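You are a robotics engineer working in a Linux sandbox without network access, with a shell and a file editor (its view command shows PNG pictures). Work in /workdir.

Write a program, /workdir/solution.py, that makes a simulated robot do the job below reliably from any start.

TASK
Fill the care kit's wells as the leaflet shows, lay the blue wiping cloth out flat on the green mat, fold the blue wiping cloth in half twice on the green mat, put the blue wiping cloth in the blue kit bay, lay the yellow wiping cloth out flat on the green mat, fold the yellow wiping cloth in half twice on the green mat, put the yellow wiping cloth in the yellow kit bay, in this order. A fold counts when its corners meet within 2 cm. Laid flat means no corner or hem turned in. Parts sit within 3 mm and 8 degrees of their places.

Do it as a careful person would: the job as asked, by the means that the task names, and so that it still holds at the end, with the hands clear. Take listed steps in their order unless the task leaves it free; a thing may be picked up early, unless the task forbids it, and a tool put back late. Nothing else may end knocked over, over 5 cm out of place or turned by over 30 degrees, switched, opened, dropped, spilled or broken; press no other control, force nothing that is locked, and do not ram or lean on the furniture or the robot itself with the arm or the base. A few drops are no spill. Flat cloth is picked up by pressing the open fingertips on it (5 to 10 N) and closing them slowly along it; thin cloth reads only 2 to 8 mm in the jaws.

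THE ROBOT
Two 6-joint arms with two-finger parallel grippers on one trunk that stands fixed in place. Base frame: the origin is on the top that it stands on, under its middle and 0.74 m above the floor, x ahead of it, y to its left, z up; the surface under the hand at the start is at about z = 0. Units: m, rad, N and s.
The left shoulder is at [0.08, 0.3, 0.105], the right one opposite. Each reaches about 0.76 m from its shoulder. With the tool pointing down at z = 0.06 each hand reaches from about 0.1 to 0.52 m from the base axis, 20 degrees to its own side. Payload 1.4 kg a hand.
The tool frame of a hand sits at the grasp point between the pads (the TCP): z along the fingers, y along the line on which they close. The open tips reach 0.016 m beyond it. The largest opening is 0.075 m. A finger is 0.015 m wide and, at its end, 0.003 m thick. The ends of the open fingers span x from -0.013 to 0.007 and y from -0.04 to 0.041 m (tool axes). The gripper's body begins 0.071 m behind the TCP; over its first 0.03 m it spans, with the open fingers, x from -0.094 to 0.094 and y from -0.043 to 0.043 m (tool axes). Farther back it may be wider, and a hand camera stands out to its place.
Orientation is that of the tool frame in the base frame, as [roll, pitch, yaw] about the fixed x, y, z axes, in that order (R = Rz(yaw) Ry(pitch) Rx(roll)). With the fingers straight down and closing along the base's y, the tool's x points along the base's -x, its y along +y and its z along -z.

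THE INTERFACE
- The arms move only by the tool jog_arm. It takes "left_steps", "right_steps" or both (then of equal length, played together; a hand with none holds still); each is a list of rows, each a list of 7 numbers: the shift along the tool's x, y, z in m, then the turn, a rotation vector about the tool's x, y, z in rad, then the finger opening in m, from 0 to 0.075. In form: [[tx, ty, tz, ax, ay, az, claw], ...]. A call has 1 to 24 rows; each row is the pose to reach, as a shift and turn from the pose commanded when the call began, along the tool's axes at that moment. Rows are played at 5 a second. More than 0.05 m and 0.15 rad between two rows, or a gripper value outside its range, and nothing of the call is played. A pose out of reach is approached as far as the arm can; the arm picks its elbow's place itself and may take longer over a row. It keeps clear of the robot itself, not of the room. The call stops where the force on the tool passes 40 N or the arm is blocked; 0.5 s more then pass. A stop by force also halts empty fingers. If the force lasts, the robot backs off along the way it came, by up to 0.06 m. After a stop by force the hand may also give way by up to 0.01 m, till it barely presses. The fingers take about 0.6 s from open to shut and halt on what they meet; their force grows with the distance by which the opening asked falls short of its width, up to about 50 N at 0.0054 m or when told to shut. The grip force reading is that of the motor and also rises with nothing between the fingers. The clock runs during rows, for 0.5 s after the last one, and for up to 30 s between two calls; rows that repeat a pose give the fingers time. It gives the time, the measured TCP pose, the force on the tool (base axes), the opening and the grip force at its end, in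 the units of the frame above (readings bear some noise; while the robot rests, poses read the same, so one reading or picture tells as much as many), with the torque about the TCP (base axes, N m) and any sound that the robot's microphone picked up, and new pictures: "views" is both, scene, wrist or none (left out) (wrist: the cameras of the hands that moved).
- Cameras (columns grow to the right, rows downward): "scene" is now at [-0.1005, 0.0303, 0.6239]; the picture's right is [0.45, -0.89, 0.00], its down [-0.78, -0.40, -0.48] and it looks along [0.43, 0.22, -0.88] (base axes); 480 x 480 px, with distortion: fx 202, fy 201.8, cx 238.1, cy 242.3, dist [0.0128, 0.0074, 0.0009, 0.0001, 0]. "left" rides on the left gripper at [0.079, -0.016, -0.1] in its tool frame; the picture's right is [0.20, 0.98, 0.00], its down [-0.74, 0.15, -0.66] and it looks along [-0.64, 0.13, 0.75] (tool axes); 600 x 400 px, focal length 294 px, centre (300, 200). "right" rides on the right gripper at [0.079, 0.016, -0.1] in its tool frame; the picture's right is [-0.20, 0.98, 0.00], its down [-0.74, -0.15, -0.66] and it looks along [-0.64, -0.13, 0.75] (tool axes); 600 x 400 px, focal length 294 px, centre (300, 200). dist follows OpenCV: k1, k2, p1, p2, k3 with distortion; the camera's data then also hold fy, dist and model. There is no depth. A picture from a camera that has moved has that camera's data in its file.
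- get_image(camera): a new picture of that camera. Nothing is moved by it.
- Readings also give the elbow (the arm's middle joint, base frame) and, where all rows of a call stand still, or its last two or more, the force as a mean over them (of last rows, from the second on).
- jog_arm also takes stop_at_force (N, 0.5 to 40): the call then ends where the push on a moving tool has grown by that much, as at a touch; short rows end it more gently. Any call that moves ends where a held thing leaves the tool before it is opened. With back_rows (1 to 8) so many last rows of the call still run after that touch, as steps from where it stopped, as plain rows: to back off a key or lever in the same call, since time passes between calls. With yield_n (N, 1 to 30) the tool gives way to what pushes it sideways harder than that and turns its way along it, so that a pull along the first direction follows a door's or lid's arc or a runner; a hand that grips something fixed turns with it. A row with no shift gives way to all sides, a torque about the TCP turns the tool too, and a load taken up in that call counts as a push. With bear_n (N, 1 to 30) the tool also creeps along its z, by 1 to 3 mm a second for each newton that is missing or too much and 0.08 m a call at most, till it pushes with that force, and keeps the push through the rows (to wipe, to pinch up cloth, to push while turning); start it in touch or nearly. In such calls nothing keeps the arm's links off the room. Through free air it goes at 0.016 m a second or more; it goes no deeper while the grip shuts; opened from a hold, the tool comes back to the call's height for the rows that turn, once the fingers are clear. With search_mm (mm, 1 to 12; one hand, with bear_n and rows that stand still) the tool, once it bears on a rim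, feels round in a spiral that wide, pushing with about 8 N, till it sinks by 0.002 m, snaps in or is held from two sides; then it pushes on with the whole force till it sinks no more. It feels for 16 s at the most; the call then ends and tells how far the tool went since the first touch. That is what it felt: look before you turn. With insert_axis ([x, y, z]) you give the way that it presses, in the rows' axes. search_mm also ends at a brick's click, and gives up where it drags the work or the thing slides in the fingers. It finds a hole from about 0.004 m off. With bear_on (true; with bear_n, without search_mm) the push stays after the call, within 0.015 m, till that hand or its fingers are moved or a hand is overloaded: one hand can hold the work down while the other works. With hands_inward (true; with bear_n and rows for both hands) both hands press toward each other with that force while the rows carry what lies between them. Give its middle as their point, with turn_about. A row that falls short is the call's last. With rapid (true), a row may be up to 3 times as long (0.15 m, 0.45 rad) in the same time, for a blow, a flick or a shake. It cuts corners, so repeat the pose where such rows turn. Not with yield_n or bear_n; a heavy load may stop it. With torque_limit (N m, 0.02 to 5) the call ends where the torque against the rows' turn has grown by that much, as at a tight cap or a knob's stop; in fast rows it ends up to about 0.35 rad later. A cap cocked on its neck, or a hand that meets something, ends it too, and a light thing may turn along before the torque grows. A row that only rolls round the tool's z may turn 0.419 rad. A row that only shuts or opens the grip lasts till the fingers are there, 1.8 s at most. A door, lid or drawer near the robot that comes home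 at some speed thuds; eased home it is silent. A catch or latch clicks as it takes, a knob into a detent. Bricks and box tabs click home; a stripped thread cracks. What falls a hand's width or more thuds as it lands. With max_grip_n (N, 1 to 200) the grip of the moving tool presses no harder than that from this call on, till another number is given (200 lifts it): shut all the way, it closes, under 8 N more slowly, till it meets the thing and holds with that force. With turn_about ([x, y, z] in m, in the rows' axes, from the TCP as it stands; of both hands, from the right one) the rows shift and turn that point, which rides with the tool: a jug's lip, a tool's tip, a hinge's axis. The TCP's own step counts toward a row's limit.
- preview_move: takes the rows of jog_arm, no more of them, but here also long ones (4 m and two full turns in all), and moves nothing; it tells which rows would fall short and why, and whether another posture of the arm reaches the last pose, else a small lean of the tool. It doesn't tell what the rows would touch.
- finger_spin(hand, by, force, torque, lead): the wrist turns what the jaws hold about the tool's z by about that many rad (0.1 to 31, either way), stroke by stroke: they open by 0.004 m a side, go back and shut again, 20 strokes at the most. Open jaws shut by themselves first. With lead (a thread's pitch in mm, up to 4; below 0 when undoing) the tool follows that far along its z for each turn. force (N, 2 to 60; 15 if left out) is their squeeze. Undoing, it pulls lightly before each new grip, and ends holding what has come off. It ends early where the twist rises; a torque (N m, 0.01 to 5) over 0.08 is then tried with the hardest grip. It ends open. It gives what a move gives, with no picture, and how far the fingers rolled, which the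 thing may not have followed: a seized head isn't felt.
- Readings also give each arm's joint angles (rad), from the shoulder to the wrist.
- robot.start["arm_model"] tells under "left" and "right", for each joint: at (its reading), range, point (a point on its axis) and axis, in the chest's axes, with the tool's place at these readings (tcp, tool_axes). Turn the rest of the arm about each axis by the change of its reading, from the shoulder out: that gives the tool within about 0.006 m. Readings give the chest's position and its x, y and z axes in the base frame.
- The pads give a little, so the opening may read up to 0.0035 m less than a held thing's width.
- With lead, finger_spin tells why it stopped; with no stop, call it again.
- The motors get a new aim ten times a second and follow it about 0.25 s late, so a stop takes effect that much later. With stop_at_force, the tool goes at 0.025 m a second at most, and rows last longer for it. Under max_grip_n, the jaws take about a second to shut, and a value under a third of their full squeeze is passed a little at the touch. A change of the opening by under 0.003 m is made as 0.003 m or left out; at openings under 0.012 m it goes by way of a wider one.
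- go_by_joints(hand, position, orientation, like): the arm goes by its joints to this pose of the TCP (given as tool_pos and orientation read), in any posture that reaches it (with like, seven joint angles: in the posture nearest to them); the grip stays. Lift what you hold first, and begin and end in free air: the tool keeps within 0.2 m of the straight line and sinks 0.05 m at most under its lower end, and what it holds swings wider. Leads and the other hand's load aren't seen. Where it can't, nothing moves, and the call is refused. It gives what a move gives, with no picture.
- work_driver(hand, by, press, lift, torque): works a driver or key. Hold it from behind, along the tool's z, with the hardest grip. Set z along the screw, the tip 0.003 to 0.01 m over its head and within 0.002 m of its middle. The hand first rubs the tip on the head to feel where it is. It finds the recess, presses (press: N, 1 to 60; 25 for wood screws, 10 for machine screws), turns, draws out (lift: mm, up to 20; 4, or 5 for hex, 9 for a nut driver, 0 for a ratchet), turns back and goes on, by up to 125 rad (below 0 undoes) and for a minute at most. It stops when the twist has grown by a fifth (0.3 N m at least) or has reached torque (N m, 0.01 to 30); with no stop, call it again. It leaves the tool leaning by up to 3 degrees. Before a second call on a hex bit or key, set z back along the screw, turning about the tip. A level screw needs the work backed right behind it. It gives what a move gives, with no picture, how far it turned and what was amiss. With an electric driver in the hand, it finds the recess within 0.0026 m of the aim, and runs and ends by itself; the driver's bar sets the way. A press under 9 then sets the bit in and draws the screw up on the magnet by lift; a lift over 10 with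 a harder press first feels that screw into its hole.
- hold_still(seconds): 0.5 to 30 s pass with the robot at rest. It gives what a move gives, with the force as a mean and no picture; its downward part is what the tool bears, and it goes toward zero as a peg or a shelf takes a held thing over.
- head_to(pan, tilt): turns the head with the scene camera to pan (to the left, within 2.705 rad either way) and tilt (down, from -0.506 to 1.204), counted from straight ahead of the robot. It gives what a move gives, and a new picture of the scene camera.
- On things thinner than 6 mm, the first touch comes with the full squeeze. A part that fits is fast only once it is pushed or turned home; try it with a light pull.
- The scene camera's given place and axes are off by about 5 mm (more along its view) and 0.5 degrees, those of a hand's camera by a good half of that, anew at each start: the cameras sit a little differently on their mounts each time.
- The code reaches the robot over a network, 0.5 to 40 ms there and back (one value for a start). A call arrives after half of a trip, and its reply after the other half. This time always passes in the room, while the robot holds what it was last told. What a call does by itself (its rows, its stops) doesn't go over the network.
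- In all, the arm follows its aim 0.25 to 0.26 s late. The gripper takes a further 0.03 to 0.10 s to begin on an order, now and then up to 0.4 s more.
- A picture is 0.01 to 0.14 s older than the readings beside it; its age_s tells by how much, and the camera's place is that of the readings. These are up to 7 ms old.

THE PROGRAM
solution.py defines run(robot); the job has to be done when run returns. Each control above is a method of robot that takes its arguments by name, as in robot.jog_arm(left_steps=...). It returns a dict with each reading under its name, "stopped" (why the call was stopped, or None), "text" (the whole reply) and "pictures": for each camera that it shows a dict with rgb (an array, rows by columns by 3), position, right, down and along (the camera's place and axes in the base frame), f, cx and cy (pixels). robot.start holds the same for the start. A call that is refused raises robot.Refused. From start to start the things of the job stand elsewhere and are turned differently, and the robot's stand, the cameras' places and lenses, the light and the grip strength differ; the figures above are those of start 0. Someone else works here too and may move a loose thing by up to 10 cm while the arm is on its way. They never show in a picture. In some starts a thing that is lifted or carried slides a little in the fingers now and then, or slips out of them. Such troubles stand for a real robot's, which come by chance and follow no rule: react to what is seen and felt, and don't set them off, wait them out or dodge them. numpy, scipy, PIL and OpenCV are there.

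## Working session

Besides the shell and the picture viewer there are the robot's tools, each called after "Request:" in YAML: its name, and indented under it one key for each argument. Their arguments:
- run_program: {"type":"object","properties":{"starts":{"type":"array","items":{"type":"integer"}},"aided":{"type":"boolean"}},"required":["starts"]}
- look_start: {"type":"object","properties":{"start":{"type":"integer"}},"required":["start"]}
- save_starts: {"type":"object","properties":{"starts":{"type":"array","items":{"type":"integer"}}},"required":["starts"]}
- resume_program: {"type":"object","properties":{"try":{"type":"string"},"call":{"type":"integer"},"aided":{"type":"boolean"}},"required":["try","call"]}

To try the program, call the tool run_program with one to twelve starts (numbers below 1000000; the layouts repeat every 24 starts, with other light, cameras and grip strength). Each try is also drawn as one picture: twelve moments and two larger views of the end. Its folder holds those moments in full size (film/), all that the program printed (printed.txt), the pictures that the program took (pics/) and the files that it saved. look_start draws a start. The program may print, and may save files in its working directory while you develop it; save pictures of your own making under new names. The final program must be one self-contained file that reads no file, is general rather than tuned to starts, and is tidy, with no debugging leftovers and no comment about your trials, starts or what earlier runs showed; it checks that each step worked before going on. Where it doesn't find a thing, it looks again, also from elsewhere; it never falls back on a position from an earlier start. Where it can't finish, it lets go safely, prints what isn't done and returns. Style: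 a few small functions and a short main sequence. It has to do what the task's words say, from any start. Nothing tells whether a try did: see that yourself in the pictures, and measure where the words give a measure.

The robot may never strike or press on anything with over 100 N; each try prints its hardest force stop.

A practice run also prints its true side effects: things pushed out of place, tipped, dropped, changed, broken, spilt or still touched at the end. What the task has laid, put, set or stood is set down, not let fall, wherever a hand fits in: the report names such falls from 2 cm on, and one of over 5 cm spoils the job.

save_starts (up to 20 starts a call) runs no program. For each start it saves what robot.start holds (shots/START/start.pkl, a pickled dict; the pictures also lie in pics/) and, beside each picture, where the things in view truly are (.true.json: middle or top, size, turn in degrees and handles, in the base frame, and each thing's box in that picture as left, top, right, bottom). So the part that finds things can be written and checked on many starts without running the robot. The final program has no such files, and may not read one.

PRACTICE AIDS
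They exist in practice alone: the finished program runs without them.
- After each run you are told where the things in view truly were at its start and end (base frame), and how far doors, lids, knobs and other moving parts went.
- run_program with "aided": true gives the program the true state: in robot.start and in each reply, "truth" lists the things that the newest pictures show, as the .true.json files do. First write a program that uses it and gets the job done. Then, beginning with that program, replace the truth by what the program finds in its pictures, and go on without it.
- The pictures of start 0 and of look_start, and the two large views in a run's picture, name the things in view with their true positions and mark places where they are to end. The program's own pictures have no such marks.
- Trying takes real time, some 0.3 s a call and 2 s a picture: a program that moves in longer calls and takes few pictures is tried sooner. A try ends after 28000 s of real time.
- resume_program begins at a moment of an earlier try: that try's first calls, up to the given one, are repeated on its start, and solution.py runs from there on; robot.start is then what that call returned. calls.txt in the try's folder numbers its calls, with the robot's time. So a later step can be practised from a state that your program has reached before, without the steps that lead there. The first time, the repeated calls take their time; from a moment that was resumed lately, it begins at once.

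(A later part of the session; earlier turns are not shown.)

```bash
cd /workdir && sed -n 300,600p src/cloth.py
```

```text
    pose = arm.leaned(hand_pose(np.r_[point[:2], MAT_TOP], heading(point - arm.base), 0), 0.1)
    come_down(rig, {arm: pose}, {arm: 0})
    rig.press([arm], -3 * UP)
    goal = tip_of(arm.pose) + shift + SPRING_BACK * unit(shift)
    for _ in range(3):
        glide(rig, {arm: [frame((goal - tip_of(arm.pose)) * [1, 1, 0]) @ arm.aim]}, speed=0.03, trimmed=True)
    ease_off(rig, [arm], 0.06)


def yaw_of(arm, pose):
    """Where the hand's camera faces, counted on past a half turn as far as the wrist is wound."""
    swing = heading(tip_of(pose) - arm.base)
    return swing + wrap(heading(pose[:, 1]) - np.pi / 2 - swing)


def yaws_abreast(rig, left, right):
    """The yaws of the hands at these poses, once the line between them has been turned to run from right to left."""
    turn = wrap(np.pi / 2 - heading(tip_of(left) - tip_of(right)))
    return turn + np.array([yaw_of(rig.left, left), yaw_of(rig.right, right)])


def choose_pair(rig, outline, luck):
    """Pinches for both hands, best at the two ends of a hem that was not laid down last; None if there are none."""
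    corners = corners_of(outline)
    ways = [[(corner, way) for corner in corners for way in pinches_at(rig, arm, corner.point, corner.inward)]
            for arm in rig.arms]
    merits = {corner.index: corner.merit + luck.normal(0, 0.15) for corner in corners}
    pairs = []
    for (first, left), (second, right) in itertools.product(*ways):
        line, yaws = first.point - second.point, yaws_abreast(rig, left.pose, right.pose)
        around = CELL * abs(wrap(first.index - second.index, len(outline)))
        hem = abs(norm(line) - SIDE) < 0.035 and around < 1.15 * norm(line)
        diagonal = norm(line) > SIDE + 0.035 and min(first.merit, second.merit) > 0.5
        again = norm(apply(rig.mat @ LAID_OUT, SQUARE[:2]) - [first.point, second.point]).max() < 0.05
        merit = (merits[first.index] + merits[second.index] + 1.2 * hem - 1.5 * diagonal - again
                 + 4 * min(norm(line), 0.26) + 0.3 * unit(line)[1]
                 - left.cost - right.cost - np.sum(0.2 * (yaws < 0) + 0.5 * (np.abs(yaws) > np.pi)))
        if norm(line) > 0.15 and unit(line)[1] > -0.3 + 0.6 * (line[0] > 0):
            pairs.append((merit, left, right))
    for _, left, right in sorted(pairs, key=lambda pair: -pair[0]):
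        hovers = (arm.leaned(raised(way.pose, 0.12)) for arm, way in zip(rig.arms, (left, right)))
        if min(arms_apart(rig, left.pose, right.pose), arms_apart(rig, *hovers)) > 0.06:
            return dict(zip(rig.arms, (left, right)))
    return None


def lay_by_two(rig, pinches):
    """Lifts the cloth by two points, draws it taut between them and trails it back over the mat."""
    pinch(rig, pinches)
    line = tip_of(rig.left.aim) - tip_of(rig.right.aim)
    yaws = np.radians(np.where(yaws_abreast(rig, rig.left.aim, rig.right.aim) > 0, (32, 135), (-70, -35)))

    def hold(span, *places, **options):
        places, cants = np.hsplit(np.array(places), [3])
        glide(rig, {arm: rig.mat @ LAID_OUT @ hand_pose(places + (0, min(0, 0.15 - span / 2) + side * span / 2, 0),
                                                        yaw, 0, np.sign(yaw) * cants[:, 0])
                    for arm, side, yaw in zip(rig.arms, (1, -1), yaws)}, **options)
        check_held(pinches)
        return norm(tip_of(rig.left.pose) - tip_of(rig.right.pose))

    glide(rig, {arm: [raised(arm.aim, 0.12)] for arm in rig.arms})
    for span in np.arange(max(norm(line) - 0.01, 0.2), 1.5 * SIDE, 0.012):
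        taut = hold(span, (0.08, -0.03, 0.33, 0))
        if span - taut > 0.006:
            break
    hold(taut, (0.24, 0, 0.32, 0), rest=2)
    hold(min(taut - 0.003, 0.35), (-0.05, 0, 0.04, 0.7 * CANT), (-0.137, 0, 0.01, CANT), speed=0.13)
    release(rig, rig.arms)


def trail(rig, arm):
    """Lets the cloth hang from one hand, so that its folds fall open, and trails it over the mat."""
    places = np.array([(0.11, -0.4, 0.44), (0.11, -0.4, 0.37), (0.03, -0.04, 0.07), (0.02, 0, 0.011)])
    places[:, 1] += 0.13 if arm is rig.left else -0.06
    glide(rig, {arm: [raised(arm.aim, max(0, 0.16 - arm.aim[2, 3])), *rig.mat @ hand_pose(places, 0.3)]}, speed=0.2)
    release(rig, [arm])


def lay_by_one(rig, outline, luck):
    ways = [(corner.merit - way.cost + luck.normal(0, 0.15), arm, way) for corner in corners_of(outline)
            for arm in rig.arms for way in pinches_at(rig, arm, corner.point, corner.inward)]
    if not ways:
        raise Trouble("no edge of it is within reach")
    _, arm, way = max(ways, key=lambda each: each[0])
    rig.swing({other: rest_pose(other) for other in rig.arms if other is not arm})
    pinch(rig, {arm: way})
    trail(rig, arm)


def set_down(rig):
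    """Lays whatever cloth a hand still holds aloft on the mat, lets go of it and lifts both hands clear."""
    carrier = next((arm for arm in rig.arms if holds_cloth(arm) and tip_of(arm.pose)[2] > 0.04), None)
    for arm in sorted(rig.arms, key=lambda arm: arm is carrier):
        with contextlib.suppress(Trouble):
            trail(rig, arm) if arm is carrier else release(rig, [arm])
        with contextlib.suppress(Trouble):
            rise(rig, arm)
            if carrier:
                rig.swing({arm: rest_pose(arm)})


def sides_of(box):
    return norm(box - np.roll(box, -1, 0))


def box_of(rig, outline):
    """The corners of the outline's rectangle, as near left, near right, far right, far left."""
    box = rectangle_of(outline)[0]
    return box[np.argsort((heading(box - box.mean(0)) - heading(rig.mat[:, 1])) % (2 * np.pi))]


def well_placed(rig, box):
    """Whether the open cloth lies on the mat, clear of the tray, and where both hands can fold it."""
    return (np.abs(apply(np.linalg.inv(rig.mat), box)).max() < MAT_HALF + 0.002
            and apply(np.linalg.inv(rig.tray), box)[:, 1].max() < TRAY_BOX[2] - 0.028
            and norm(box[2] - rig.right.base) < 0.605 and norm(box[0] - rig.left.base) > 0.145)


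def smooth_out(rig, colour, outline, tolerance):
    """Smooths the corners and hems of a cloth that lies open in its place. Gives its outline and whether it is flat."""
    for rounds in range(3):
        box, stray = box_of(rig, outline), rectangle_of(outline)[1]
        if stray > 0.036 or np.abs(sides_of(box) - SIDE).max() > 0.025 or not well_placed(rig, box):
            break
        flaws = flaws_of(outline, box)
        if (rounds or not flaws) and stray < tolerance and sides_of(box).min() > SIDE - 0.012:
            return outline, True
        if rounds == 2 or not flaws:
            break
        for point, inward, short in flaws:
            smooth(rig, point, inward, np.clip(2 * short + 0.014, 0.04, 0.064))
        outline = sight_cloth(rig, colour, box.mean(0))
    return outline, False


def spread(rig, colour, luck, guess=None):
    """Lays the cloth out again and again until it lies flat on the mat; gives its outline."""
    last = 0
    for tolerance in np.linspace(0.008, 0.013, 16):
        outline = sight_cloth(rig, colour, guess)
        try:
            outline, flat = smooth_out(rig, colour, outline, tolerance)
            if flat:
                return outline
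            pair = area_of(outline) > min(last + 0.05 * SIDE ** 2, 0.6 * SIDE ** 2) and choose_pair(rig, outline, luck)
            lay_by_two(rig, pair) if pair else lay_by_one(rig, outline, luck)
            guess, last = rig.mat[:3, 3], area_of(outline) if pair else 0
        except Trouble as trouble:
            print(f"Laying the cloth out again: {trouble}.")
            set_down(rig)
            guess = middle_of(outline)
    raise Trouble("it would not lie flat")


def sight_folded(rig, colour, expected):
    """The corners of the folded cloth, which has to have the shape of the rectangle `expected`."""
    outline = sight_cloth(rig, colour, expected.mean(0))
    box = box_of(rig, outline)
    if rectangle_of(outline)[1] > 0.025 or np.abs(sides_of(box) - sides_of(expected)).max() > 0.025:
        raise Trouble("the fold has not come out square")
    return box


def even_up(rig, colour, box, index, lowest, offset=0, play=0.004):
    """Smooths one corner of the top layer and slides it to `offset` from the lowest one, which was last seen at `lowest`.

    Gives where the lowest one is now."""
    corner, ways = box[index], unit(box[[index - 1, index - 3]] - box[index])
    for attempt in range(4):
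        view = rig.look_from(rig.left, corner + 0.03 * ways.sum(0) + 0.24 * UP, corner)
        rims, hems = np.transpose([hem_depths(view, colour, corner + 0.018 * along, along, inward)
                                   for inward, along in (ways, ways[::-1])])
        lowest = corner + np.where(hems > rims, rims, np.maximum(rims, ways @ (lowest - corner))) @ ways
        top = corner + hems @ ways
        miss = lowest + offset - top
        if attempt == 0:
            smooth(rig, top, unit(ways.sum(0)))
        elif norm(miss) < play + 0.003 * attempt:
            return lowest
        elif attempt < 3:
            drag(rig, top + 0.025 * ways.sum(0), miss)
    raise Trouble("its corners would not meet")


def arch(first, last, profile, yaw, turn=0.0, cant=CANT):
    """Hand poses between two points, from a profile of shares of the way and heights. The hand rolls over on the way."""
    shares, heights = np.transpose(profile)
    return hand_pose(first + np.outer(shares, last - first) + np.outer(heights, UP), yaw + turn * shares, 0, -cant * shares)


def corner_tip(outline, corner, inward):
    depths = (outline - corner) @ inward
    return outline[depths < depths.min() + 0.003].mean(0) - inward * (depths.min() + 0.003) / 2


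def raise_flap(rig, point, inward):
    """Pinches the hem up at this point and leaves it standing, so that a finger can get under it later."""
    arm = rig.left
    pinch(rig, {arm: best_pinch(rig, arm, point, inward, depth=0.03, step=0.0006)})
    rig.set_grip(arm, [0.016, 0.016])
    glide(rig, {arm: [raised(arm.aim, 0.05)]}, speed=0.08)


def fold_across(rig, outline, box):
    """Brings the near corners on to the far ones, a hand on each."""
    inward = unit(box.mean(0) - box)
    pinches = {arm: best_pinch(rig, arm, corner_tip(outline, corner, way), way, (0, 1, 0))
               for arm, corner, way in zip(rig.arms, box, inward)}
    pinch(rig, pinches)
    yaws = np.array([yaw_of(arm, way.pose) for arm, way in pinches.items()])
    turns = wrap(heading(inward[[3, 2]]) - np.pi / 2 - [0.2, 0] - yaws)

    def carry(inset, *profile, **options):
        ends = box + np.sqrt(2) * inset * inward
        glide(rig, {arm: arch(ends[index], ends[3 - index] + TOP_LEAD, profile, yaws[index], turns[index], (0.7, 0.4)[index])
                    for index, arm in enumerate(rig.arms)}, **options)
        check_held(rig.arms)

    carry(0.008, (0.05, 0.025), (0.3, 0.08), (0.5, 0.09), speed=0.1, rest=1)
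    taut = norm(tip_of(rig.left.pose) - tip_of(rig.right.pose))
    carry((SIDE - taut) / 2 + 0.002, (0.6, 0.065), (0.85, 0.022), (1, 0.008), speed=0.06, rest=4)
    release(rig, rig.arms)


def fold_along(rig, box):
    """Brings the left edge on to the right one."""
    arm = rig.left
    first, last = box[[0, 1]] + FLAP_SHARE * (box[[3, 2]] - box[[0, 1]])
    inward = unit(last - first)
    pinch(rig, {arm: best_pinch(rig, arm, first, inward, (1, 0, 0), depth=0.034, step=0.0012)})
    profile = (0.05, 0.025), (0.25, 0.044), (0.5, 0.05), (0.7, 0.04), (0.87, 0.028), (1, 0.012)
    glide(rig, {arm: arch(first + 0.032 * inward, last - 0.031 * inward, profile, yaw_of(arm, arm.aim))}, speed=0.08, rest=3)
    check_held([arm])
    release(rig, [arm])


def fold_twice(rig, colour, outline):
    """Folds the flat cloth away from the robot and then to the right; gives the corners of the square that is left."""
    flat = box_of(rig, outline)
    raise_flap(rig, flat[0] + (1 + FLAP_SHARE) / 2 * (flat[3] - flat[0]), unit(flat[2] - flat[3]))
    fold_across(rig, outline, flat)
    half = sight_folded(rig, colour, (flat + flat[[3, 2, 2, 3]]) / 2)
    even_up(rig, colour, half, 3, flat[3], offset=(0, -0.005, 0))
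    lowest = even_up(rig, colour, half, 2, flat[2])
    half = sight_folded(rig, colour, half)
    fold_along(rig, half)
    quarter = sight_folded(rig, colour, (half + half[[1, 1, 2, 2]]) / 2)
    even_up(rig, colour, quarter, 2, lowest, play=0.013)
    return sight_folded(rig, colour, quarter)


def check_in_bay(rig, colour):
    """Checks that none of the cloth shows on the bay's rim or beyond it."""
    bay = rig.tray @ level(BAY_X[colour], 0)
    rise(rig, rig.left)
    view = rig.look_from(rig.left, apply(bay, (0, -0.03, 0.32)), bay[:3, 3])
    rim = box_outline(*(BAY_HALF + 0.004) * np.array([-1, 1, -1, 1]), 30)[0] + TRAY_TOP * UP
    if (view.label_at(view.project(apply(bay, rim))) == colour).mean() > 0.1:
        raise Trouble("it lies across the rim of its bay")


def put_in_bay(rig, colour, box):
    """Draws the folded cloth over the tray's rim by the corner where its folds meet, steering it like a trailer."""
    arm, inward = rig.left, unit(box[2] - box[0])
    pinch(rig, {arm: best_pinch(rig, arm, box[0] + 0.003 * inward, inward, (1, 0, 0), step=0.002)})
    ends = np.array([tip_of(arm.aim), apply(rig.tray, (BAY_X[colour] - 0.061, 0.057, TRAY_FLOOR + 0.012))])
    ways = np.array([-inward, rig.tray[:3, :3] @ ahead(2.22)])
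    axle, shares = CubicHermiteSpline((0, 1), ends - DRAWBAR * ways, 0.45 * ways), np.linspace(0.04, 1, 25)
    ways, lifts = unit(axle(shares, 1)), np.interp(shares, (0, 0.3, 0.85, 1), (0, 0.04, 0.035, 0))
    glide(rig, {arm: hand_pose(axle(shares) + DRAWBAR * ways + np.outer(lifts, UP), heading(ways) - np.pi / 2)},
          speed=0.08, rest=2)
    check_held([arm])
    release(rig, [arm])
    check_in_bay(rig, colour)


def stow_cloth(rig, colour):
    """Lays the cloth out flat, folds it and puts it in its bay; begins again where a step has gone wrong."""
    luck, guess = np.random.default_rng(colour), None
    for _ in range(4):
        outline, guess = spread(rig, colour, luck, guess), rig.mat[:3, 3]
        try:
            return put_in_bay(rig, colour, fold_twice(rig, colour, outline))
        except Trouble as trouble:
            print(f"Beginning the cloth again: {trouble}.")
            set_down(rig)
    raise Trouble("it would not stay folded")
```

```bash
cd /workdir; ls runs/069_start39 | head -30; ls runs/069_start39/pics | head; cat dev/log_main.py dev/x_batch.py dev/build.sh; cat dev/log.py dev/log_cloth.py dev/log_parts.py
```

```text
calls.txt
dev.pkl
film
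film.png
log.txt
pics
printed.txt
solution.py
000_left.json
000_left.png
000_right.json
000_right.png
000_scene.json
000_scene.png
001_scene.json
001_scene.png
004_scene.json
004_scene.png
def _before(name, pre):
    f = globals()[name]
    def g(*a, **k):
        pre(*a, **k); return f(*a, **k)
    globals()[name] = g
def _gaps(tag, near):
    P = _rep(tag, near)
    if P is None: return
    D = P[:, None] - P; d = np.sort(norm(D[..., :2])[np.triu_indices(4, 1)]); d3 = np.sort(norm(D)[np.triu_indices(4, 1)])
    print('RESULT', tag, *((_mm(d[:2]), _mm(d3[:2])) if tag == 'half' else (_mm(d[-1]), _mm(d3[-1]))))
_before('stow_cloth', lambda rig, colour: print('CLOTH', colour))
_before('fold_across', lambda *a: print('FOLD1')); _before('fold_along', lambda *a: print('FOLD2')); _before('put_in_bay', lambda *a: print('BAY'))
_after(None, 'sight_folded', lambda box, *a: _gaps('half' if sides_of(box).max() > .22 else 'quarter', box.mean(0)[:2]))
def _bay(o, rig, colour):
    c = apply(rig.tray, (BAY_X[colour], 0, .01)); _gaps('bay', c[:2]); v = _S['cur']
    u = np.arange(.13, -.13, -.001); G = c + u[:, None, None] * [1, 0, 0] + u[None, :, None] * [0, 1, 0]
    cv2.imwrite(f"bay_{_S['n']:04d}.png", cv2.remap(v.rgb, v.project(G).astype(np.float32), None, cv2.INTER_CUBIC).clip(0, 255).astype(np.uint8)[..., ::-1])
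_after(None, 'check_in_bay', _bay)
def _seat(view, rig, part):
    depth = TRAY_TOP - TRAY_FLOOR; shown = part._replace(bands=[(max(foot, depth), *rest) for foot, *rest in part.bands])
    print('SEATED', part.name, likeness(view, shown, frame([0 * UP, depth * UP]) @ well_pose(rig, part)).round(2), _cmp(part, well_pose(rig, part)))
_before('check_seated', _seat)
_after(None, 'spot_fallen', lambda o, rig, part, place: print('FALLEN', part.name, o is not None and _show(o), _cmp(part, place if o is None else o)))
_before('stand_up', lambda *a: print('STANDUP'))
def _limit(*a, **k):
    if time.time() - _S['t0'] > 60 * float(open('/workdir/dev/limit').read()): raise SystemError('time cap')
_before('sight_cloth', _limit)
_nip = nip
def nip(rig, pinches):
    _nip(rig, pinches)
    if any(w.step for w in pinches.values()): _hand(rig)
def _try_fallen(rig, part, place, others):
    if (PARTS.index(part) + int(os.getcwd().split('start')[-1])) % 3 == 0: spot_fallen(rig, part, place)
_before('stow_part', _try_fallen)
def _soft(name, post=None):
    f = globals()[name]
    def g(*a):
        try: f(*a)
        except Trouble as t:
            print('SOFT', name, t)
            if post: post(None, *a)
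    globals()[name] = g
_soft('check_seated'); _soft('check_in_bay', _bay)
#!/bin/bash
# build.sh [main file] : dev build with logging
cd /workdir; cat src/core.py src/parts.py $(ls src/cloth.py 2>/dev/null) ${1:-src/main.py} dev/log.py dev/log_parts.py dev/log_cloth.py dev/log_main.py $2 > solution.py; python3 -c "import solution"


# ======== DEV LOGGING (not part of the final program)
import builtins, os, pickle, time, traceback, functools
np.set_printoptions(suppress=True, linewidth=220, precision=4)
_S = dict(n=0, t=0, truth=None, views=[], t0=time.time(), rig=None, states={}, reply=None)
def print(*a):
    with open('log.txt', 'a') as f: builtins.print(f"[{_S['n']} {_S['t']:.0f}s]", *a, file=f)
class _Tap:
    def __init__(s, robot): s._r = robot; s.start = robot.start; s.Refused = robot.Refused
    def __getattr__(s, name):
        def call(**k):
            g = _S['rig']
            if g: _S['states'][_S['n']] = (g.state.copy(), g.doubt.astype(np.float64) if name != 'x' else None, [(a.command, a.goal, a.grip) for a in g.arms])
            r = getattr(s._r, name)(**k); _S['n'] += 1; _S['t'] = r.get('time', _S['t'])
            if 'left_tool_pos' in r: _S['reply'] = {a: b for a, b in r.items() if a != 'pictures'}
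            if r.get('truth'): _S['truth'] = r['truth']
            known = ('time', 'left_', 'right_', 'left joints allow', 'right joints allow', 'chest', 'head pan', 'stops so far', 'stopped in')
            extra = [l for l in r.get('text', '').split('\n') if l and not l.startswith(known) and name != 'get_image']
            if r.get('stopped') or extra: print('REPLY', name, r.get('stopped'), extra)
            return r
        return call
def _after(owner, name, post):
    f = getattr(owner, name) if owner else globals()[name]
    @functools.wraps(f)
    def g(*a, **k):
        out = f(*a, **k)
        try: post(out, *a, **k)
        except Exception: print('LOGERR', traceback.format_exc())
        return out
    if owner: setattr(owner, name, g)
    else: globals()[name] = g
def _snap(v, rig, arm=None):
    name = arm.side if arm else 'scene'
    v.meta = dict(k=len(_S['views']), call=_S['n'], cam=name, truth=_S['truth'], width=arm and arm.width, focal=v.focal, centre=v.centre, mat=rig.mat, tray=rig.tray,
                  pose=arm.camera(arm.errors) if arm else v.pose, tool=arm and arm.pose, tools=[a.pose for a in rig.arms], hidden=np.packbits(v.labels == HIDDEN))
    _S['views'].append(v.meta)
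def _reg(v, rig, view, arm): v.meta.update(pose=v.pose, mat=rig.mat, tray=rig.tray, tool=arm and arm.pose)
_after(Rig, 'snap', _snap); _after(Rig, 'register', _reg)
_S['plays'] = []
_after(Rig, 'play', lambda o, rig, *a, **k: _S['plays'].append((_S['n'], [(a.command, a.q, _S['reply'][a.side + '_ft_force'], _S['reply'][a.side + '_ft_torque'], a.width) for a in rig.arms])))
_after(Rig, '__init__', lambda o, rig, robot: _S.update(rig=rig))
def _W(): return level(.335, .25) @ np.linalg.inv(_S['rig'].mat)
def _true(name): return [o for o in _S['truth'] or [] if o['name'] == name]
def _show(T): return f"{(T[:3, 3] * 1000).round(1)} {np.degrees(turn_of(T)).round(1)}"
def resumed(robot, run, call):
    """dev: the rig of an earlier try at one of its own calls"""
    d = pickle.load(open(f'/workdir/runs/{run}/dev.pkl', 'rb')); rig = Rig.__new__(Rig); rig.robot = robot
    st, doubt, arms = d['states'][call]; rig.state = st.copy(); rig.doubt = doubt.copy(); rig.arms = rig.left, rig.right = Arm.__new__(Arm), Arm.__new__(Arm)
    last = [p for n, p in d['plays'] if n <= call][-1]
    for a, (c, g, w), m, sl, p in zip(rig.arms, arms, d['arms'], (Rig.LEFT, Rig.RIGHT), last):
        a.__dict__.update(m); a.errors = rig.state[sl]; a.command, a.goal, a.grip, a.q, a.width = c, g, w, p[1], p[4]
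    _S['rig'] = rig; _S['n'] = call; _S['plays'].append((call, last))
    return rig
_run = run
def run(robot):
    try: _run(_Tap(robot))
    except Exception as e: print('Traceback', ' > '.join(f'{f.name}:{f.lineno}' for f in traceback.extract_tb(e.__traceback__) if f.name != 'g'), repr(e))
    g = _S['rig']; _S['states'][_S['n']] = (g.state.copy(), g.doubt, [(a.command, a.goal, a.grip) for a in g.arms])
    last = None
    for n, s in _S['states'].items():
        if last is not None and (s[1] == last).all(): _S['states'][n] = (s[0], last, s[2])
        else: last = s[1]
    pickle.dump(dict(plays=_S['plays'], views=_S['views'], states=_S['states'], arms=[a.__dict__ for a in g.arms]), open('dev.pkl', 'wb'))
    print('END real', round(time.time() - _S['t0']), 'cpu', round(time.process_time()), 'pics', len(_S['views']))
def _cloths():
    return _true('wiping cloth')
def _cl(near):
    c = min(_cloths(), key=lambda o: norm(np.array(o['centre'][:2]) - near[:2]))
    return c, apply(np.linalg.inv(_W()), np.array(c['own_corners']))
def _mm(P): return (np.array(P) * 1000).round().astype(int).tolist()
def _rep(tag, near=(.33, .22)):
    if not _cloths(): return
    c, P = _cl(np.array(near)); print(tag, _mm(P), 'sides', _mm(norm(P - np.roll(P, -1, 0))), 'open', c['lies_open'], 'top', c['top_z'], {k: v for k, v in c.items() if k not in ('name', 'centre', 'corners', 'own_corners', 'lies_open', 'top_z')} or '')
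    return P
def _top(view, pts=None):
    grid = np.stack(np.meshgrid(np.arange(.72, -.22, -.001), np.arange(.62, .02, -.001), [.004]), -1)[:, :, 0][..., [1, 0, 2]]
    return cv2.remap(view.rgb, view.project(grid).astype(np.float32), None, cv2.INTER_LINEAR).clip(0, 255).astype(np.uint8)
def _px(p): return (int(round((.72 - p[1]) * 1000)), int(round((.62 - p[0]) * 1000)))
def _save():
    c = _px(_S['mid']); im = cv2.getRectSubPix(_S['top'], (480, 440), (float(c[0]), float(c[1])))
    cv2.imwrite(_S['topname'], im[..., ::-1])
def _over(labels, rig, *a, **k):
    view = _S['cur']
    if _S.get('prev') is not None:
        hid = np.unpackbits(view.meta['hidden']).reshape(view.labels.shape) > 0; hid = ndimage.binary_dilation(hid, iterations=4)
        view.meta['merged'] = view.labels.astype(np.uint8).tobytes().__len__()
        v = View.__new__(View); v.__dict__.update(view.__dict__); v.rgb = np.where(hid[..., None], _S['prev'].rgb, view.rgb); _S['over'] = v
_after(Rig, 'snap', lambda v, *a, **k: _S.update(prev=_S.get('cur'), cur=v))
_after(None, 'overlook', _over)
def _sight(o, rig, colour, *a, **k):
    box, stray = rectangle_of(o); _S.update(top=_top(_S['over']), mid=middle_of(o), topname=f"top_{_S['n']:04d}.png")
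    print('SIGHT v', _S['over'].meta['k'], 'area', round(area_of(o) / SIDE ** 2, 2), 'stray', round(stray * 1000, 1), *((_mm(box[:, :2]), _mm(sides_of(box))) if stray < .03 else ()))
    P = _rep('  truth', _S['mid'])
    for p in o[::2]: cv2.circle(_S['top'], _px(p), 0, (255, 255, 255), -1)
    for c in corners_of(o): cv2.putText(_S['top'], f'{c.merit:.1f}', _px(c.point - .012 * c.inward + [-.005, .012, 0]), 0, .45, (0, 0, 0), 1)
    if P is not None:
        for i, p in enumerate(P): cv2.circle(_S['top'], _px(p), 2, (255, 0, 0), -1); cv2.putText(_S['top'], str(i), _px(p + [.004, -.004, 0]), 0, .45, (255, 0, 0), 1)
    _save()
_after(None, 'sight_cloth', _sight)
_pinch = pinch
def pinch(rig, pinches, *a, **k):
    for arm, w in pinches.items():
        t = tip_of(w.pose)
        if 'top' in _S: cv2.line(_S['top'], _px(t - .018 * w.inward), _px(t + .018 * w.inward), (255, 0, 255) if arm.side == 'left' else (255, 128, 0), 2); _save()
    print('PINCH', [(arm.side, _mm(tip_of(w.pose)[:2]), 'yaw', round(np.degrees(heading(w.pose[:, 1]) - np.pi / 2)), 'tilt', round(np.degrees(np.arccos(min(1, -w.pose[2, 2])))), round(float(w.cost), 2)) for arm, w in pinches.items()])
    try: return _pinch(rig, pinches, *a, **k)
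    finally: print('  widths', [arm.width for arm in pinches])
_release = release
def release(rig, outward, *a, **k):
    print('  release at', [_mm(tip_of(m.pose)) for m in outward], 'aim', [_mm(tip_of(m.aim)) for m in outward], [m.width for m in outward]); return _release(rig, outward, *a, **k)
def _spy(name, before=False):
    f = globals()[name]
    def g(rig, *a, **k):
        def shot(tag):
            for m in rig.arms:
                if tip_of(m.aim)[2] < .15: rig.snap(m)
            _rep(f'    {tag} {name}', (.33, .27))
        if before: shot('before')
        out = f(rig, *a, **k); shot('after'); return out
    globals()[name] = g
_after(None, 'nip', lambda o, rig, p: print('  nip', [(a.side, a.width) for a in p]))
def _close(rig, c, off=(-.1, -.13, .2)):
    rig.swing({rig.left: rig.viewpoint(rig.left, np.r_[c[:2], 0] + off, np.r_[c[:2], 0])}, {rig.left: OPEN}); v = rig.snap(rig.left)
    cv2.imwrite(f"close_{_S['n']:04d}.png", cv2.getRectSubPix(v.rgb, (340, 270), (300., 135.)).clip(0, 255).astype(np.uint8)[..., ::-1])
def _var(first): return int(os.path.basename(os.getcwd())[:3]) - first
def _hem(o, view, colour, point, along, inward):
    if _S.get('hemview') is not view:
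        c = point + .03 * inward + .015 * along; u = np.arange(.065, -.065, -.0005); G = c + u[:, None, None] * [1, 0, 0] + u[None, :, None] * [0, 1, 0]
        im = cv2.remap(view.rgb, view.project(G).astype(np.float32), None, cv2.INTER_CUBIC); med = np.median(im[110:150, 110:150], (0, 1))
        _S.update(hemview=view, hemim=((im - med) * 1.6 + med).clip(0, 255).astype(np.uint8).copy(), hemc=c)
        P = _rep('   truth', c)
        for i, p in enumerate(P if P is not None else []): cv2.circle(_S['hemim'], tuple(((c - p)[1::-1] / .0005 + 130).astype(int).tolist()), 2, [(255, 0, 0), (0, 0, 0), (255, 0, 255), (0, 255, 255)][i], -1)
    f = lambda p: tuple(((_S['hemc'] - p)[1::-1] / .0005 + 130).astype(int).tolist())
    for d, col in zip(o[::-1], ((255, 0, 0), (255, 255, 255))): cv2.line(_S['hemim'], f(point + d * inward), f(point + d * inward - .005 * along), col, 2)
    cv2.putText(_S['hemim'], str(_S['n']), (3, 14), 0, .5, (0, 0, 0), 1); cv2.imwrite(f"close_{_S['n']:04d}.png", _S['hemim'][..., ::-1]); print('   HEM', _mm(inward[:2] / 1000), _mm(o))
_after(None, 'hem_depths', _hem)
_after(None, 'smooth', lambda o, rig, point, inward, *a, **k: print('  SMOOTH', _mm(point[:2]), a, k))
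_after(None, 'drag', lambda o, rig, point, shift, *a: print('  DRAG', _mm(point[:2]), _mm(shift[:2])))
def _hand(rig, arm=None, zoom=2):
    arm = arm or rig.left; v = rig.snap(arm); v.pose = arm.camera(arm.errors); c = v.project(tip_of(arm.pose)) - (0, 10)
    cv2.imwrite(f"close_{_S['n']:04d}.png", cv2.resize(cv2.getRectSubPix(v.rgb, (int(330 / zoom), int(260 / zoom)), tuple(map(float, c))), None, fx=zoom, fy=zoom, interpolation=cv2.INTER_CUBIC).clip(0, 255).astype(np.uint8)[..., ::-1])
def _tips(a): return (apply(a.pose, [TIP + (0, a.width / 2, 0), TIP - (0, a.width / 2, 0)]))
_after(None, 'scrape', lambda o, rig, poses, *a: _S.setdefault('sq', []).append(_tips(rig.left)))
_after(None, 'come_down', lambda *a: _S.update(sq=[]))
def _nl(o, rig, way, *a):
    T = np.array(_S['sq']); d = (T - way.point) @ way.inward - way.depth; k = np.argsort(d[0]); print('  ONE', _mm(way.point[:2]), 'inner off', _mm(d[:, k[1]]), 'z out/in', (T[:, k, 2] * 1000).round(1).tolist(), 'w', rig.left.width)
_after(None, 'scrape_one_finger', _nl)
def _cmp(part, pose):
    t = _true(part.name); P = _W() @ pose
    if not t: return ''
    return f"vs truth {((apply(P, UP * part.bands[-1][1] / 2) - t[0]['centre']) * 1000).round(1)} tilt {np.degrees(np.arccos(min(1,P[2, 2]))):.1f}/{t[0].get('tilt')}" + ('' if part.round else f" yaw {np.degrees(heading(P[:, 0])):.0f}/{t[0]['yaw']}")
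_after(None, 'survey', lambda o, rig, wanted: print('survey missing', [p.name for p in wanted if p not in o]))
_after(None, 'plan_carry', lambda o, rig, part, place, goal, others: print('PLAN', part.name, place[:2, 3], o and [(np.degrees(heading(-p[:, 0])).round(), np.degrees(np.arccos(-p[2, 2])).round()) for p in o].__repr__().replace('np.float64','')))
_after(None, 'take_part', lambda o, rig, part, *a: print(' took', rig.left.width, _cmp(part, rig.left.pose @ o)))
_after(None, 'spot_held', lambda o, view, arm, part, hold: (_S.update(hold=o, part=part), print(' held v', view.meta['k'], 'slid', _show(o @ np.linalg.inv(hold)), seek_edges(view, part, tool_in(view, arm) @ o, 1)[1].mean().round(2), 'shot', _show(np.linalg.inv(arm.pose @ o) @ tool_in(view, arm) @ o), _cmp(part, tool_in(view, arm) @ o))))
def _foot(o, rig, **k):
    if _S.get('part'):
        T = rig.left.pose @ _S['hold']; print('    foot', ((T - well_pose(rig, _S['part']))[:3, 3] * 1000).round(1), np.degrees(T[:2, 2]).round(1), _S['reply']['left_ft_force'], rig.left.width)
        if rig.left.grip > 0: _S['part'] = None
_after(Rig, 'jog', _foot)
```

```bash
cd /workdir && grep -h "SEATED" runs/069_start*/printed.txt | sort | awk '{print}' | head -100 | cut -c1-110; grep -h FALLEN runs/069_start*/printed.txt | cut -c1-100 | head -40
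```

```text
(no output)
```

```bash
cd /workdir && for p in cleaner defoamer test grease drain fuse hand; do echo $p $(grep -h "SEATED $p" runs/069_start*/log.txt | sed 's/.*SEATED [a-z ]*\(\[[^]]*\]\).*/\1/' | tr -s ' ' | tr '\n' ' '); done; grep FALLEN runs/069_start*/log.txt | grep -v False | cut -c1-200 | head -20; grep -c FALLEN runs/069_start*/log.txt | tr '\n' ' '
```

```text
cleaner [0.9 0.52] [0.91 0.53] [0.92 0.53] [0.91 0.51] [0.92 0.54] [0.92 0.53] [0.9 0.52] [0.86 0.54] [0.92 0.53] [0.92 0.53] [0.92 0.55] [0.92 0.53]
defoamer [0.76 0.37] [0.77 0.5 ] [0.63 0.49] [0.84 0.41] [0.57 0.53] [0.82 0.42] [0.81 0.41] [0.69 0.42] [0.72 0.49] [0.84 0.41] [0.84 0.4 ]
test [0.86 0.67] [0.98 0.7 ] [0.91 0.7 ] [0.94 0.69] [0.91 0.7 ] [0.91 0.7 ] [0.88 0.69] [0.86 0.63] [0.86 0.69] [0.94 0.71] [0.84 0.68]
grease [0.95 0.37] [0.96 0.49] [0.97 0.36] [0.98 0.37] [0.94 0.49] [0.96 0.42] [0.97 0.49] [0.97 0.49] [0.97 0.42] [0.97 0.49] [0.95 0.35]
drain [0.9 0.5] [0.7 0.57] [0.4 0.58] [0.5 0.53] [0.4 0.3] [0.6 0.63] [0.8 0.59] [0.6 0.56] [0.4 0.57] [0.9 0.63] [0.4 0.54]
fuse [1. 0.51] [1. 0.37] [0.53 0.51] [1. 0.59] [1. 0.37] [1. 0.35] [1. 0.52] [0.96 0.36] [1. 0.57] [1. 0.57]
hand [0.57 0.46] [0.32 0.47] [0.31 0.46] [0.4 0.52] [0.36 0.43] [0.43 0.43] [0.37 0.48] [0.39 0.43] [0.79 0.53]
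runs/069_start38/log.txt:[115 145s] FALLEN grease pot [311.3 447.5  26. ] [ 67.8  70.2 -67.8] vs truth [0.6 0.5 1. ] tilt 90.0/87
runs/069_start38/log.txt:[142 187s] FALLEN grease pot [237.7 227.7  26. ] [-61.9  73.7  61.9] vs truth [-1.5 -2.9  1. ] tilt 90.0/88
runs/069_start36/log.txt:4 runs/069_start37/log.txt:2 runs/069_start38/log.txt:11 runs/069_start39/log.txt:2 runs/069_start40/log.txt:2 runs/069_start41/log.txt:3 runs/069_start42/log.txt:3 runs/069_start43/log.txt:2 runs/069_start44/log.txt:3 runs/069_start45/log.txt:3 runs/069_start46/log.txt:0 runs/069_start5/log.txt:2 
```

```bash
cd /workdir && for s in 39 46 38; do echo == $s; grep -v "foot\|^\[.*survey missing \[\]" runs/069_start$s/log.txt | tail -22 | cut -c1-230; done
```

```text
== 39
[67 97s] PLAN test strip tube [0.3135 0.3091] [((-0.0), (12.0)), ((30.0), (12.0))]
[72 106s]  took 0.0265 vs truth [ 0.8  1.  -0. ] tilt 0.5/0
[74 110s]  held v 20 slid [0. 0. 0.] [-0. -0.  0.] 0.45 shot [-0.3 -0.4 -0.3] [-0.   0.1 -0. ] vs truth [-0.4 -0.3  1.7] tilt 0.3/1
[84 119s] SEATED test strip tube [0.94 0.69] vs truth [-0.5 -0.3  0.5] tilt 0.0/0
[93 131s] FALLEN grease pot False vs truth [ 0.  -0.8  0. ] tilt 0.0/0
[93 131s] PLAN grease pot [0.3189 0.3754] [((20.0), (12.0)), ((30.0), (12.0))]
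[99 139s]  took 0.0462 vs truth [1.3 1.5 0.3] tilt 0.1/0
[101 142s]  held v 28 slid [0. 0. 0.] [-0. -0. -0.] 0.36 shot [-0.3 -0.9 -0.3] [-0.1  0.  -0. ] vs truth [0.9 0.6 1.4] tilt 0.4/0
[112 151s] SEATED grease pot [0.98 0.37] vs truth [-0.5 -0.3  0.5] tilt 0.0/0
[115 157s] PLAN drain stopper [0.3979 0.2264] [((-60.0), (18.0)), ((30.0), (18.0))]
[122 169s]  took 0.0388 vs truth [ 2.1 -0.   0.3] tilt 0.1/1
[124 173s]  held v 33 slid [-0.  0.  0.] [0. 0. 0.] 0.04 shot [-0.8  0.3 -0.1] [ 0.1  0.  -0.1] vs truth [1.4 0.7 0.1] tilt 0.6/2
[134 182s] SEATED drain stopper [0.5  0.53] vs truth [0.4 0.7 0.5] tilt 0.0/0
[139 190s] PLAN fuse case [0.3987 0.2975] [((86.0), (30.0)), ((89.0), (30.0))]
[146 198s]  took 0.023 vs truth [1.2 2.9 0.8] tilt 0.1/0 yaw 87/87.0
[148 202s]  held v 39 slid [0. 0. 0.] [-0.  0.  0.] 0.34 shot [0.1 0.4 0.1] [ 0. -0.  0.] vs truth [ -9.4  -0.9 -18.1] tilt 2.6/1 yaw 90/90.0
[156 211s] Seeking the fuse case again: a move leads out of reach.
[158 213s] Stopped at putting the fuse case in its well: a move leads out of reach.
[158 213s] Not done: putting the fuse case in its well; putting the hand brush in its well; laying out, folding and stowing the blue cloth; laying out, folding and stowing the yellow cloth
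[158 213s]   release at [[459, 694, 33]] aim [[459, 694, 31]] [0.039]
[162 218s]   release at [[399, -297, 203]] aim [[399, -297, 203]] [0.075]
[167 225s] END real 372 cpu 9 pics 40
== 46
[11 17s] PLAN cleaner bottle [0.252 0.312] [((20.0), (8.0)), ((80.0), (8.0))]
[19 26s]  took 0.0408 vs truth [ 0.3  0.5 -0.3] tilt 0.4/0
[21 31s]  held v 6 slid [0. 0. 0.] [0. 0. 0.] 0.29 shot [-0.3 -0.6 -0.4] [-0.   0.1 -0.1] vs truth [ 0.3  0.3 -0.5] tilt 0.7/2
[32 41s] SEATED cleaner bottle [0.92 0.55] vs truth [0.7 0.9 0.5] tilt 0.0/0
[37 48s] PLAN defoamer bottle [0.2393 0.2038] [((-20.0), (4.0)), ((30.0), (4.0))]
[43 57s]  took 0.0307 vs truth [ 0.9 -0.5 -0.6] tilt 0.5/1
[45 62s] Seeking the defoamer bottle again: it has slipped out of the fingers.
[46 63s] Stopped at putting the defoamer bottle in its well: the robot refused a move: row 1 steps farther than a row can; nothing moved.
[46 63s] Not done: putting the defoamer bottle in its well; putting the test strip tube in its well; putting the grease pot in its well; putting the drain stopper in its well; putting the fuse case in its well; putting the hand br
[46 63s]   release at [[402, -298, 200]] aim [[402, -298, 202]] [0.075]
[52 71s] END real 121 cpu 3 pics 13
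== 38
[265 342s] PLAN hand brush [0.5394 0.29  ] [((23.0), (38.0)), ((90.0), (38.0))]
[267 346s] Seeking the hand brush again: it is no longer where it was seen.
[287 372s] FALLEN hand brush False vs truth [ 9.7 38.1  6. ] tilt 0.0/94 yaw 22/77.0
[289 373s] PLAN hand brush [0.5408 0.2878] [((22.0), (38.0)), ((90.0), (38.0))]
[291 378s] Seeking the hand brush again: it is no longer where it was seen.
[311 403s] FALLEN hand brush False vs truth [ 8.4 37.9  6. ] tilt 0.0/94 yaw 25/77.0
[313 404s] PLAN hand brush [0.5374 0.2893] [((21.0), (38.0)), ((90.0), (38.0))]
[315 409s] Seeking the hand brush again: it is no longer where it was seen.
[335 434s] FALLEN hand brush False vs truth [10.6 39.3  6. ] tilt 0.0/94 yaw 22/77.0
[337 436s] PLAN hand brush [0.5375 0.2907] [((22.0), (38.0)), ((90.0), (38.0))]
[339 441s] Seeking the hand brush again: it is no longer where it was seen.
[359 466s] FALLEN hand brush False vs truth [ 8.7 38.6  6. ] tilt 0.0/94 yaw 26/77.0
[361 468s] PLAN hand brush [0.539  0.2893] [((25.0), (38.0)), ((90.0), (38.0))]
[363 472s] Seeking the hand brush again: it is no longer where it was seen.
[383 497s] FALLEN hand brush False vs truth [ 8.1 39.2  6. ] tilt 0.0/94 yaw 25/77.0
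[385 499s] PLAN hand brush [0.5384 0.2892] [((26.0), (38.0)), ((90.0), (38.0))]
[387 503s] Seeking the hand brush again: it is no longer where it was seen.
[390 506s] Stopped at putting the hand brush in its well: it would not go in.
[390 506s] Not done: putting the hand brush in its well; laying out, folding and stowing the blue cloth; laying out, folding and stowing the yellow cloth
[390 506s]   release at [[540, 290, 100]] aim [[540, 289, 104]] [0.0599]
[394 511s]   release at [[402, -296, 201]] aim [[400, -296, 201]] [0.0751]
[399 517s] END real 804 cpu 23 pics 130
```

```bash
cd /workdir && grep -v "foot" runs/069_start38/log.txt | sed -n 18,70p | cut -c1-200; echo; tail -12 runs/069_start46/log.txt | cut -c1-200; sed -n 40,48p runs/069_start46/calls.txt | cut -c1-250
```

```text
[88 111s] PLAN grease pot [0.268  0.3922] [((20.0), (10.0)), ((40.0), (10.0))]
[94 119s]  took 0.0466 vs truth [0.  0.9 0. ] tilt 0.2/0
[95 121s] REPLY jog_arm stopped in row 6 (left hand): the held thing left the tool; the commanded pose is now the measured one []
[95 121s] Seeking the grease pot again: stopped in row 6 (left hand): the held thing left the tool; the commanded pose is now the measured one.
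[109 140s] survey missing []
[115 145s] FALLEN grease pot [311.3 447.5  26. ] [ 67.8  70.2 -67.8] vs truth [0.6 0.5 1. ] tilt 90.0/87
[115 145s] STANDUP
[136 181s] survey missing []
[142 187s] FALLEN grease pot [237.7 227.7  26. ] [-61.9  73.7  61.9] vs truth [-1.5 -2.9  1. ] tilt 90.0/88
[142 187s] STANDUP
[155 210s] survey missing []
[161 216s] FALLEN grease pot False vs truth [ 0.  -0.2 -0. ] tilt 0.0/0
[161 216s] PLAN grease pot [0.2419 0.3711] [((50.0), (10.0)), ((40.0), (10.0))]
[166 222s]  took 0.0464 vs truth [0.3 1.7 0.2] tilt 0.1/0
[168 225s]  held v 50 slid [ 0. -0.  0.] [-0.  0.  0.] 0.38 shot [ 0.3 -0.4 -0.1] [-0.1  0.  -0.1] vs truth [0.  0.8 1. ] tilt 0.5/0
[179 234s] SEATED grease pot [0.97 0.36] vs truth [0.8 1.  0.5] tilt 0.0/0
[182 240s] survey missing []
[188 246s] FALLEN drain stopper False vs truth [-0.3 -2.3 -0. ] tilt 0.0/0
[188 246s] PLAN drain stopper [0.2405 0.151 ] [((-20.0), (16.0)), ((40.0), (16.0))]
[195 255s]  took 0.0389 vs truth [ 2.4 -0.3  0.2] tilt 0.1/0
[198 261s]  held v 58 slid [0. 0. 0.] [-0.  0. -0.] 0.0 shot [-0.8  0.1 -0.4] [ 0.   0.1 -0. ] vs truth [1.3 1.  0.9] tilt 0.4/0
[207 269s] SEATED drain stopper [0.4  0.58] vs truth [0.7 0.9 0.5] tilt 0.0/0
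[207 269s] SOFT check_seated it is not seated in its well
[210 274s] survey missing []
[212 276s] PLAN fuse case [0.3732 0.3777] [((83.0), (28.0)), ((90.0), (28.0))]
[218 284s]  took 0.0232 vs truth [1.3 3.4 0.6] tilt 0.2/0 yaw 83/84.0
[220 287s]  held v 64 slid [ 7.7  0.6 15.1] [-0.1  1.5  0. ] 0.45 shot [-0.6 -0.2 -0. ] [-0.1  0.   0.1] vs truth [ 1.1  1.5 -0.1] tilt 1.2/2 yaw 90/90.0
[231 296s] SEATED fuse case [0.53 0.51] vs truth [ 0.7 -0.2  0.5] tilt 0.0/0 yaw 90/91.0
[234 301s] survey missing []
[236 304s] PLAN hand brush [0.4116 0.1693] [((-5.0), (36.0)), ((0.0), (36.0))]
[242 312s]  took 0.0553 vs truth [ 1.5 -0.7 -0. ] tilt 0.1/0 yaw 84/85.0
[243 315s] REPLY jog_arm stopped in row 8 (left hand): the held thing left the tool; the commanded pose is now the measured one []
[243 315s] Seeking the hand brush again: stopped in row 8 (left hand): the held thing left the tool; the commanded pose is now the measured one.
[257 334s] survey missing []
[263 340s] FALLEN hand brush False vs truth [10.  38.7  6. ] tilt 0.0/94 yaw 23/77.0
[265 342s] PLAN hand brush [0.5394 0.29  ] [((23.0), (38.0)), ((90.0), (38.0))]
[267 346s] Seeking the hand brush again: it is no longer where it was seen.
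[281 366s] survey missing []
[287 372s] FALLEN hand brush False vs truth [ 9.7 38.1  6. ] tilt 0.0/94 yaw 22/77.0
[289 373s] PLAN hand brush [0.5408 0.2878] [((22.0), (38.0)), ((90.0), (38.0))]
[291 378s] Seeking the hand brush again: it is no longer where it was seen.
[305 397s] survey missing []
[311 403s] FALLEN hand brush False vs truth [ 8.4 37.9  6. ] tilt 0.0/94 yaw 25/77.0
[313 404s] PLAN hand brush [0.5374 0.2893] [((21.0), (38.0)), ((90.0), (38.0))]
[315 409s] Seeking the hand brush again: it is no longer where it was seen.
[329 428s] survey missing []
[335 434s] FALLEN hand brush False vs truth [10.6 39.3  6. ] tilt 0.0/94 yaw 22/77.0
[337 436s] PLAN hand brush [0.5375 0.2907] [((22.0), (38.0)), ((90.0), (38.0))]
[339 441s] Seeking the hand brush again: it is no longer where it was seen.
[353 460s] survey missing []
[359 466s] FALLEN hand brush False vs truth [ 8.7 38.6  6. ] tilt 0.0/94 yaw 26/77.0
[361 468s] PLAN hand brush [0.539  0.2893] [((25.0), (38.0)), ((90.0), (38.0))]
[363 472s] Seeking the hand brush again: it is no longer where it was seen.

[29 38s]     foot [ 1.  -0.3 -0.8] [ 0.2 -0.1] [-0.7, 0.7, 0.5] 0.0408
[30 39s]     foot [-0.4  0.4 -0.7] [ 0.2 -0.2] [-0.4, 1.1, 0.2] 0.0488
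[31 41s]     foot [ 0.9 -0.4 70. ] [ 0.1 -0.6] [-0.9, -2.6, -1.7] 0.0488
[32 41s] SEATED cleaner bottle [0.92 0.55] vs truth [0.7 0.9 0.5] tilt 0.0/0
[37 48s] survey missing []
[37 48s] PLAN defoamer bottle [0.2393 0.2038] [((-20.0), (4.0)), ((30.0), (4.0))]
[43 57s]  took 0.0307 vs truth [ 0.9 -0.5 -0.6] tilt 0.5/1
[45 62s] Seeking the defoamer bottle again: it has slipped out of the fingers.
[46 63s] Stopped at putting the defoamer bottle in its well: the robot refused a move: row 1 steps farther than a row can; nothing moved.
[46 63s] Not done: putting the defoamer bottle in its well; putting the test strip tube in its well; putting the grease pot in its well; putting the drain stopper in its well; putting the fuse case in
[46 63s]   release at [[402, -298, 200]] aim [[402, -298, 202]] [0.075]
[52 71s] END real 121 cpu 3 pics 13
40 54.0 s jog_arm
41 54.8 s jog_arm
42 56.6 s jog_arm
43 56.6 s get_image
44 61.5 s jog_arm
45 61.5 s get_image
46 62.9 s jog_arm
47 64.0 s jog_arm
48 64.9 s jog_arm
```

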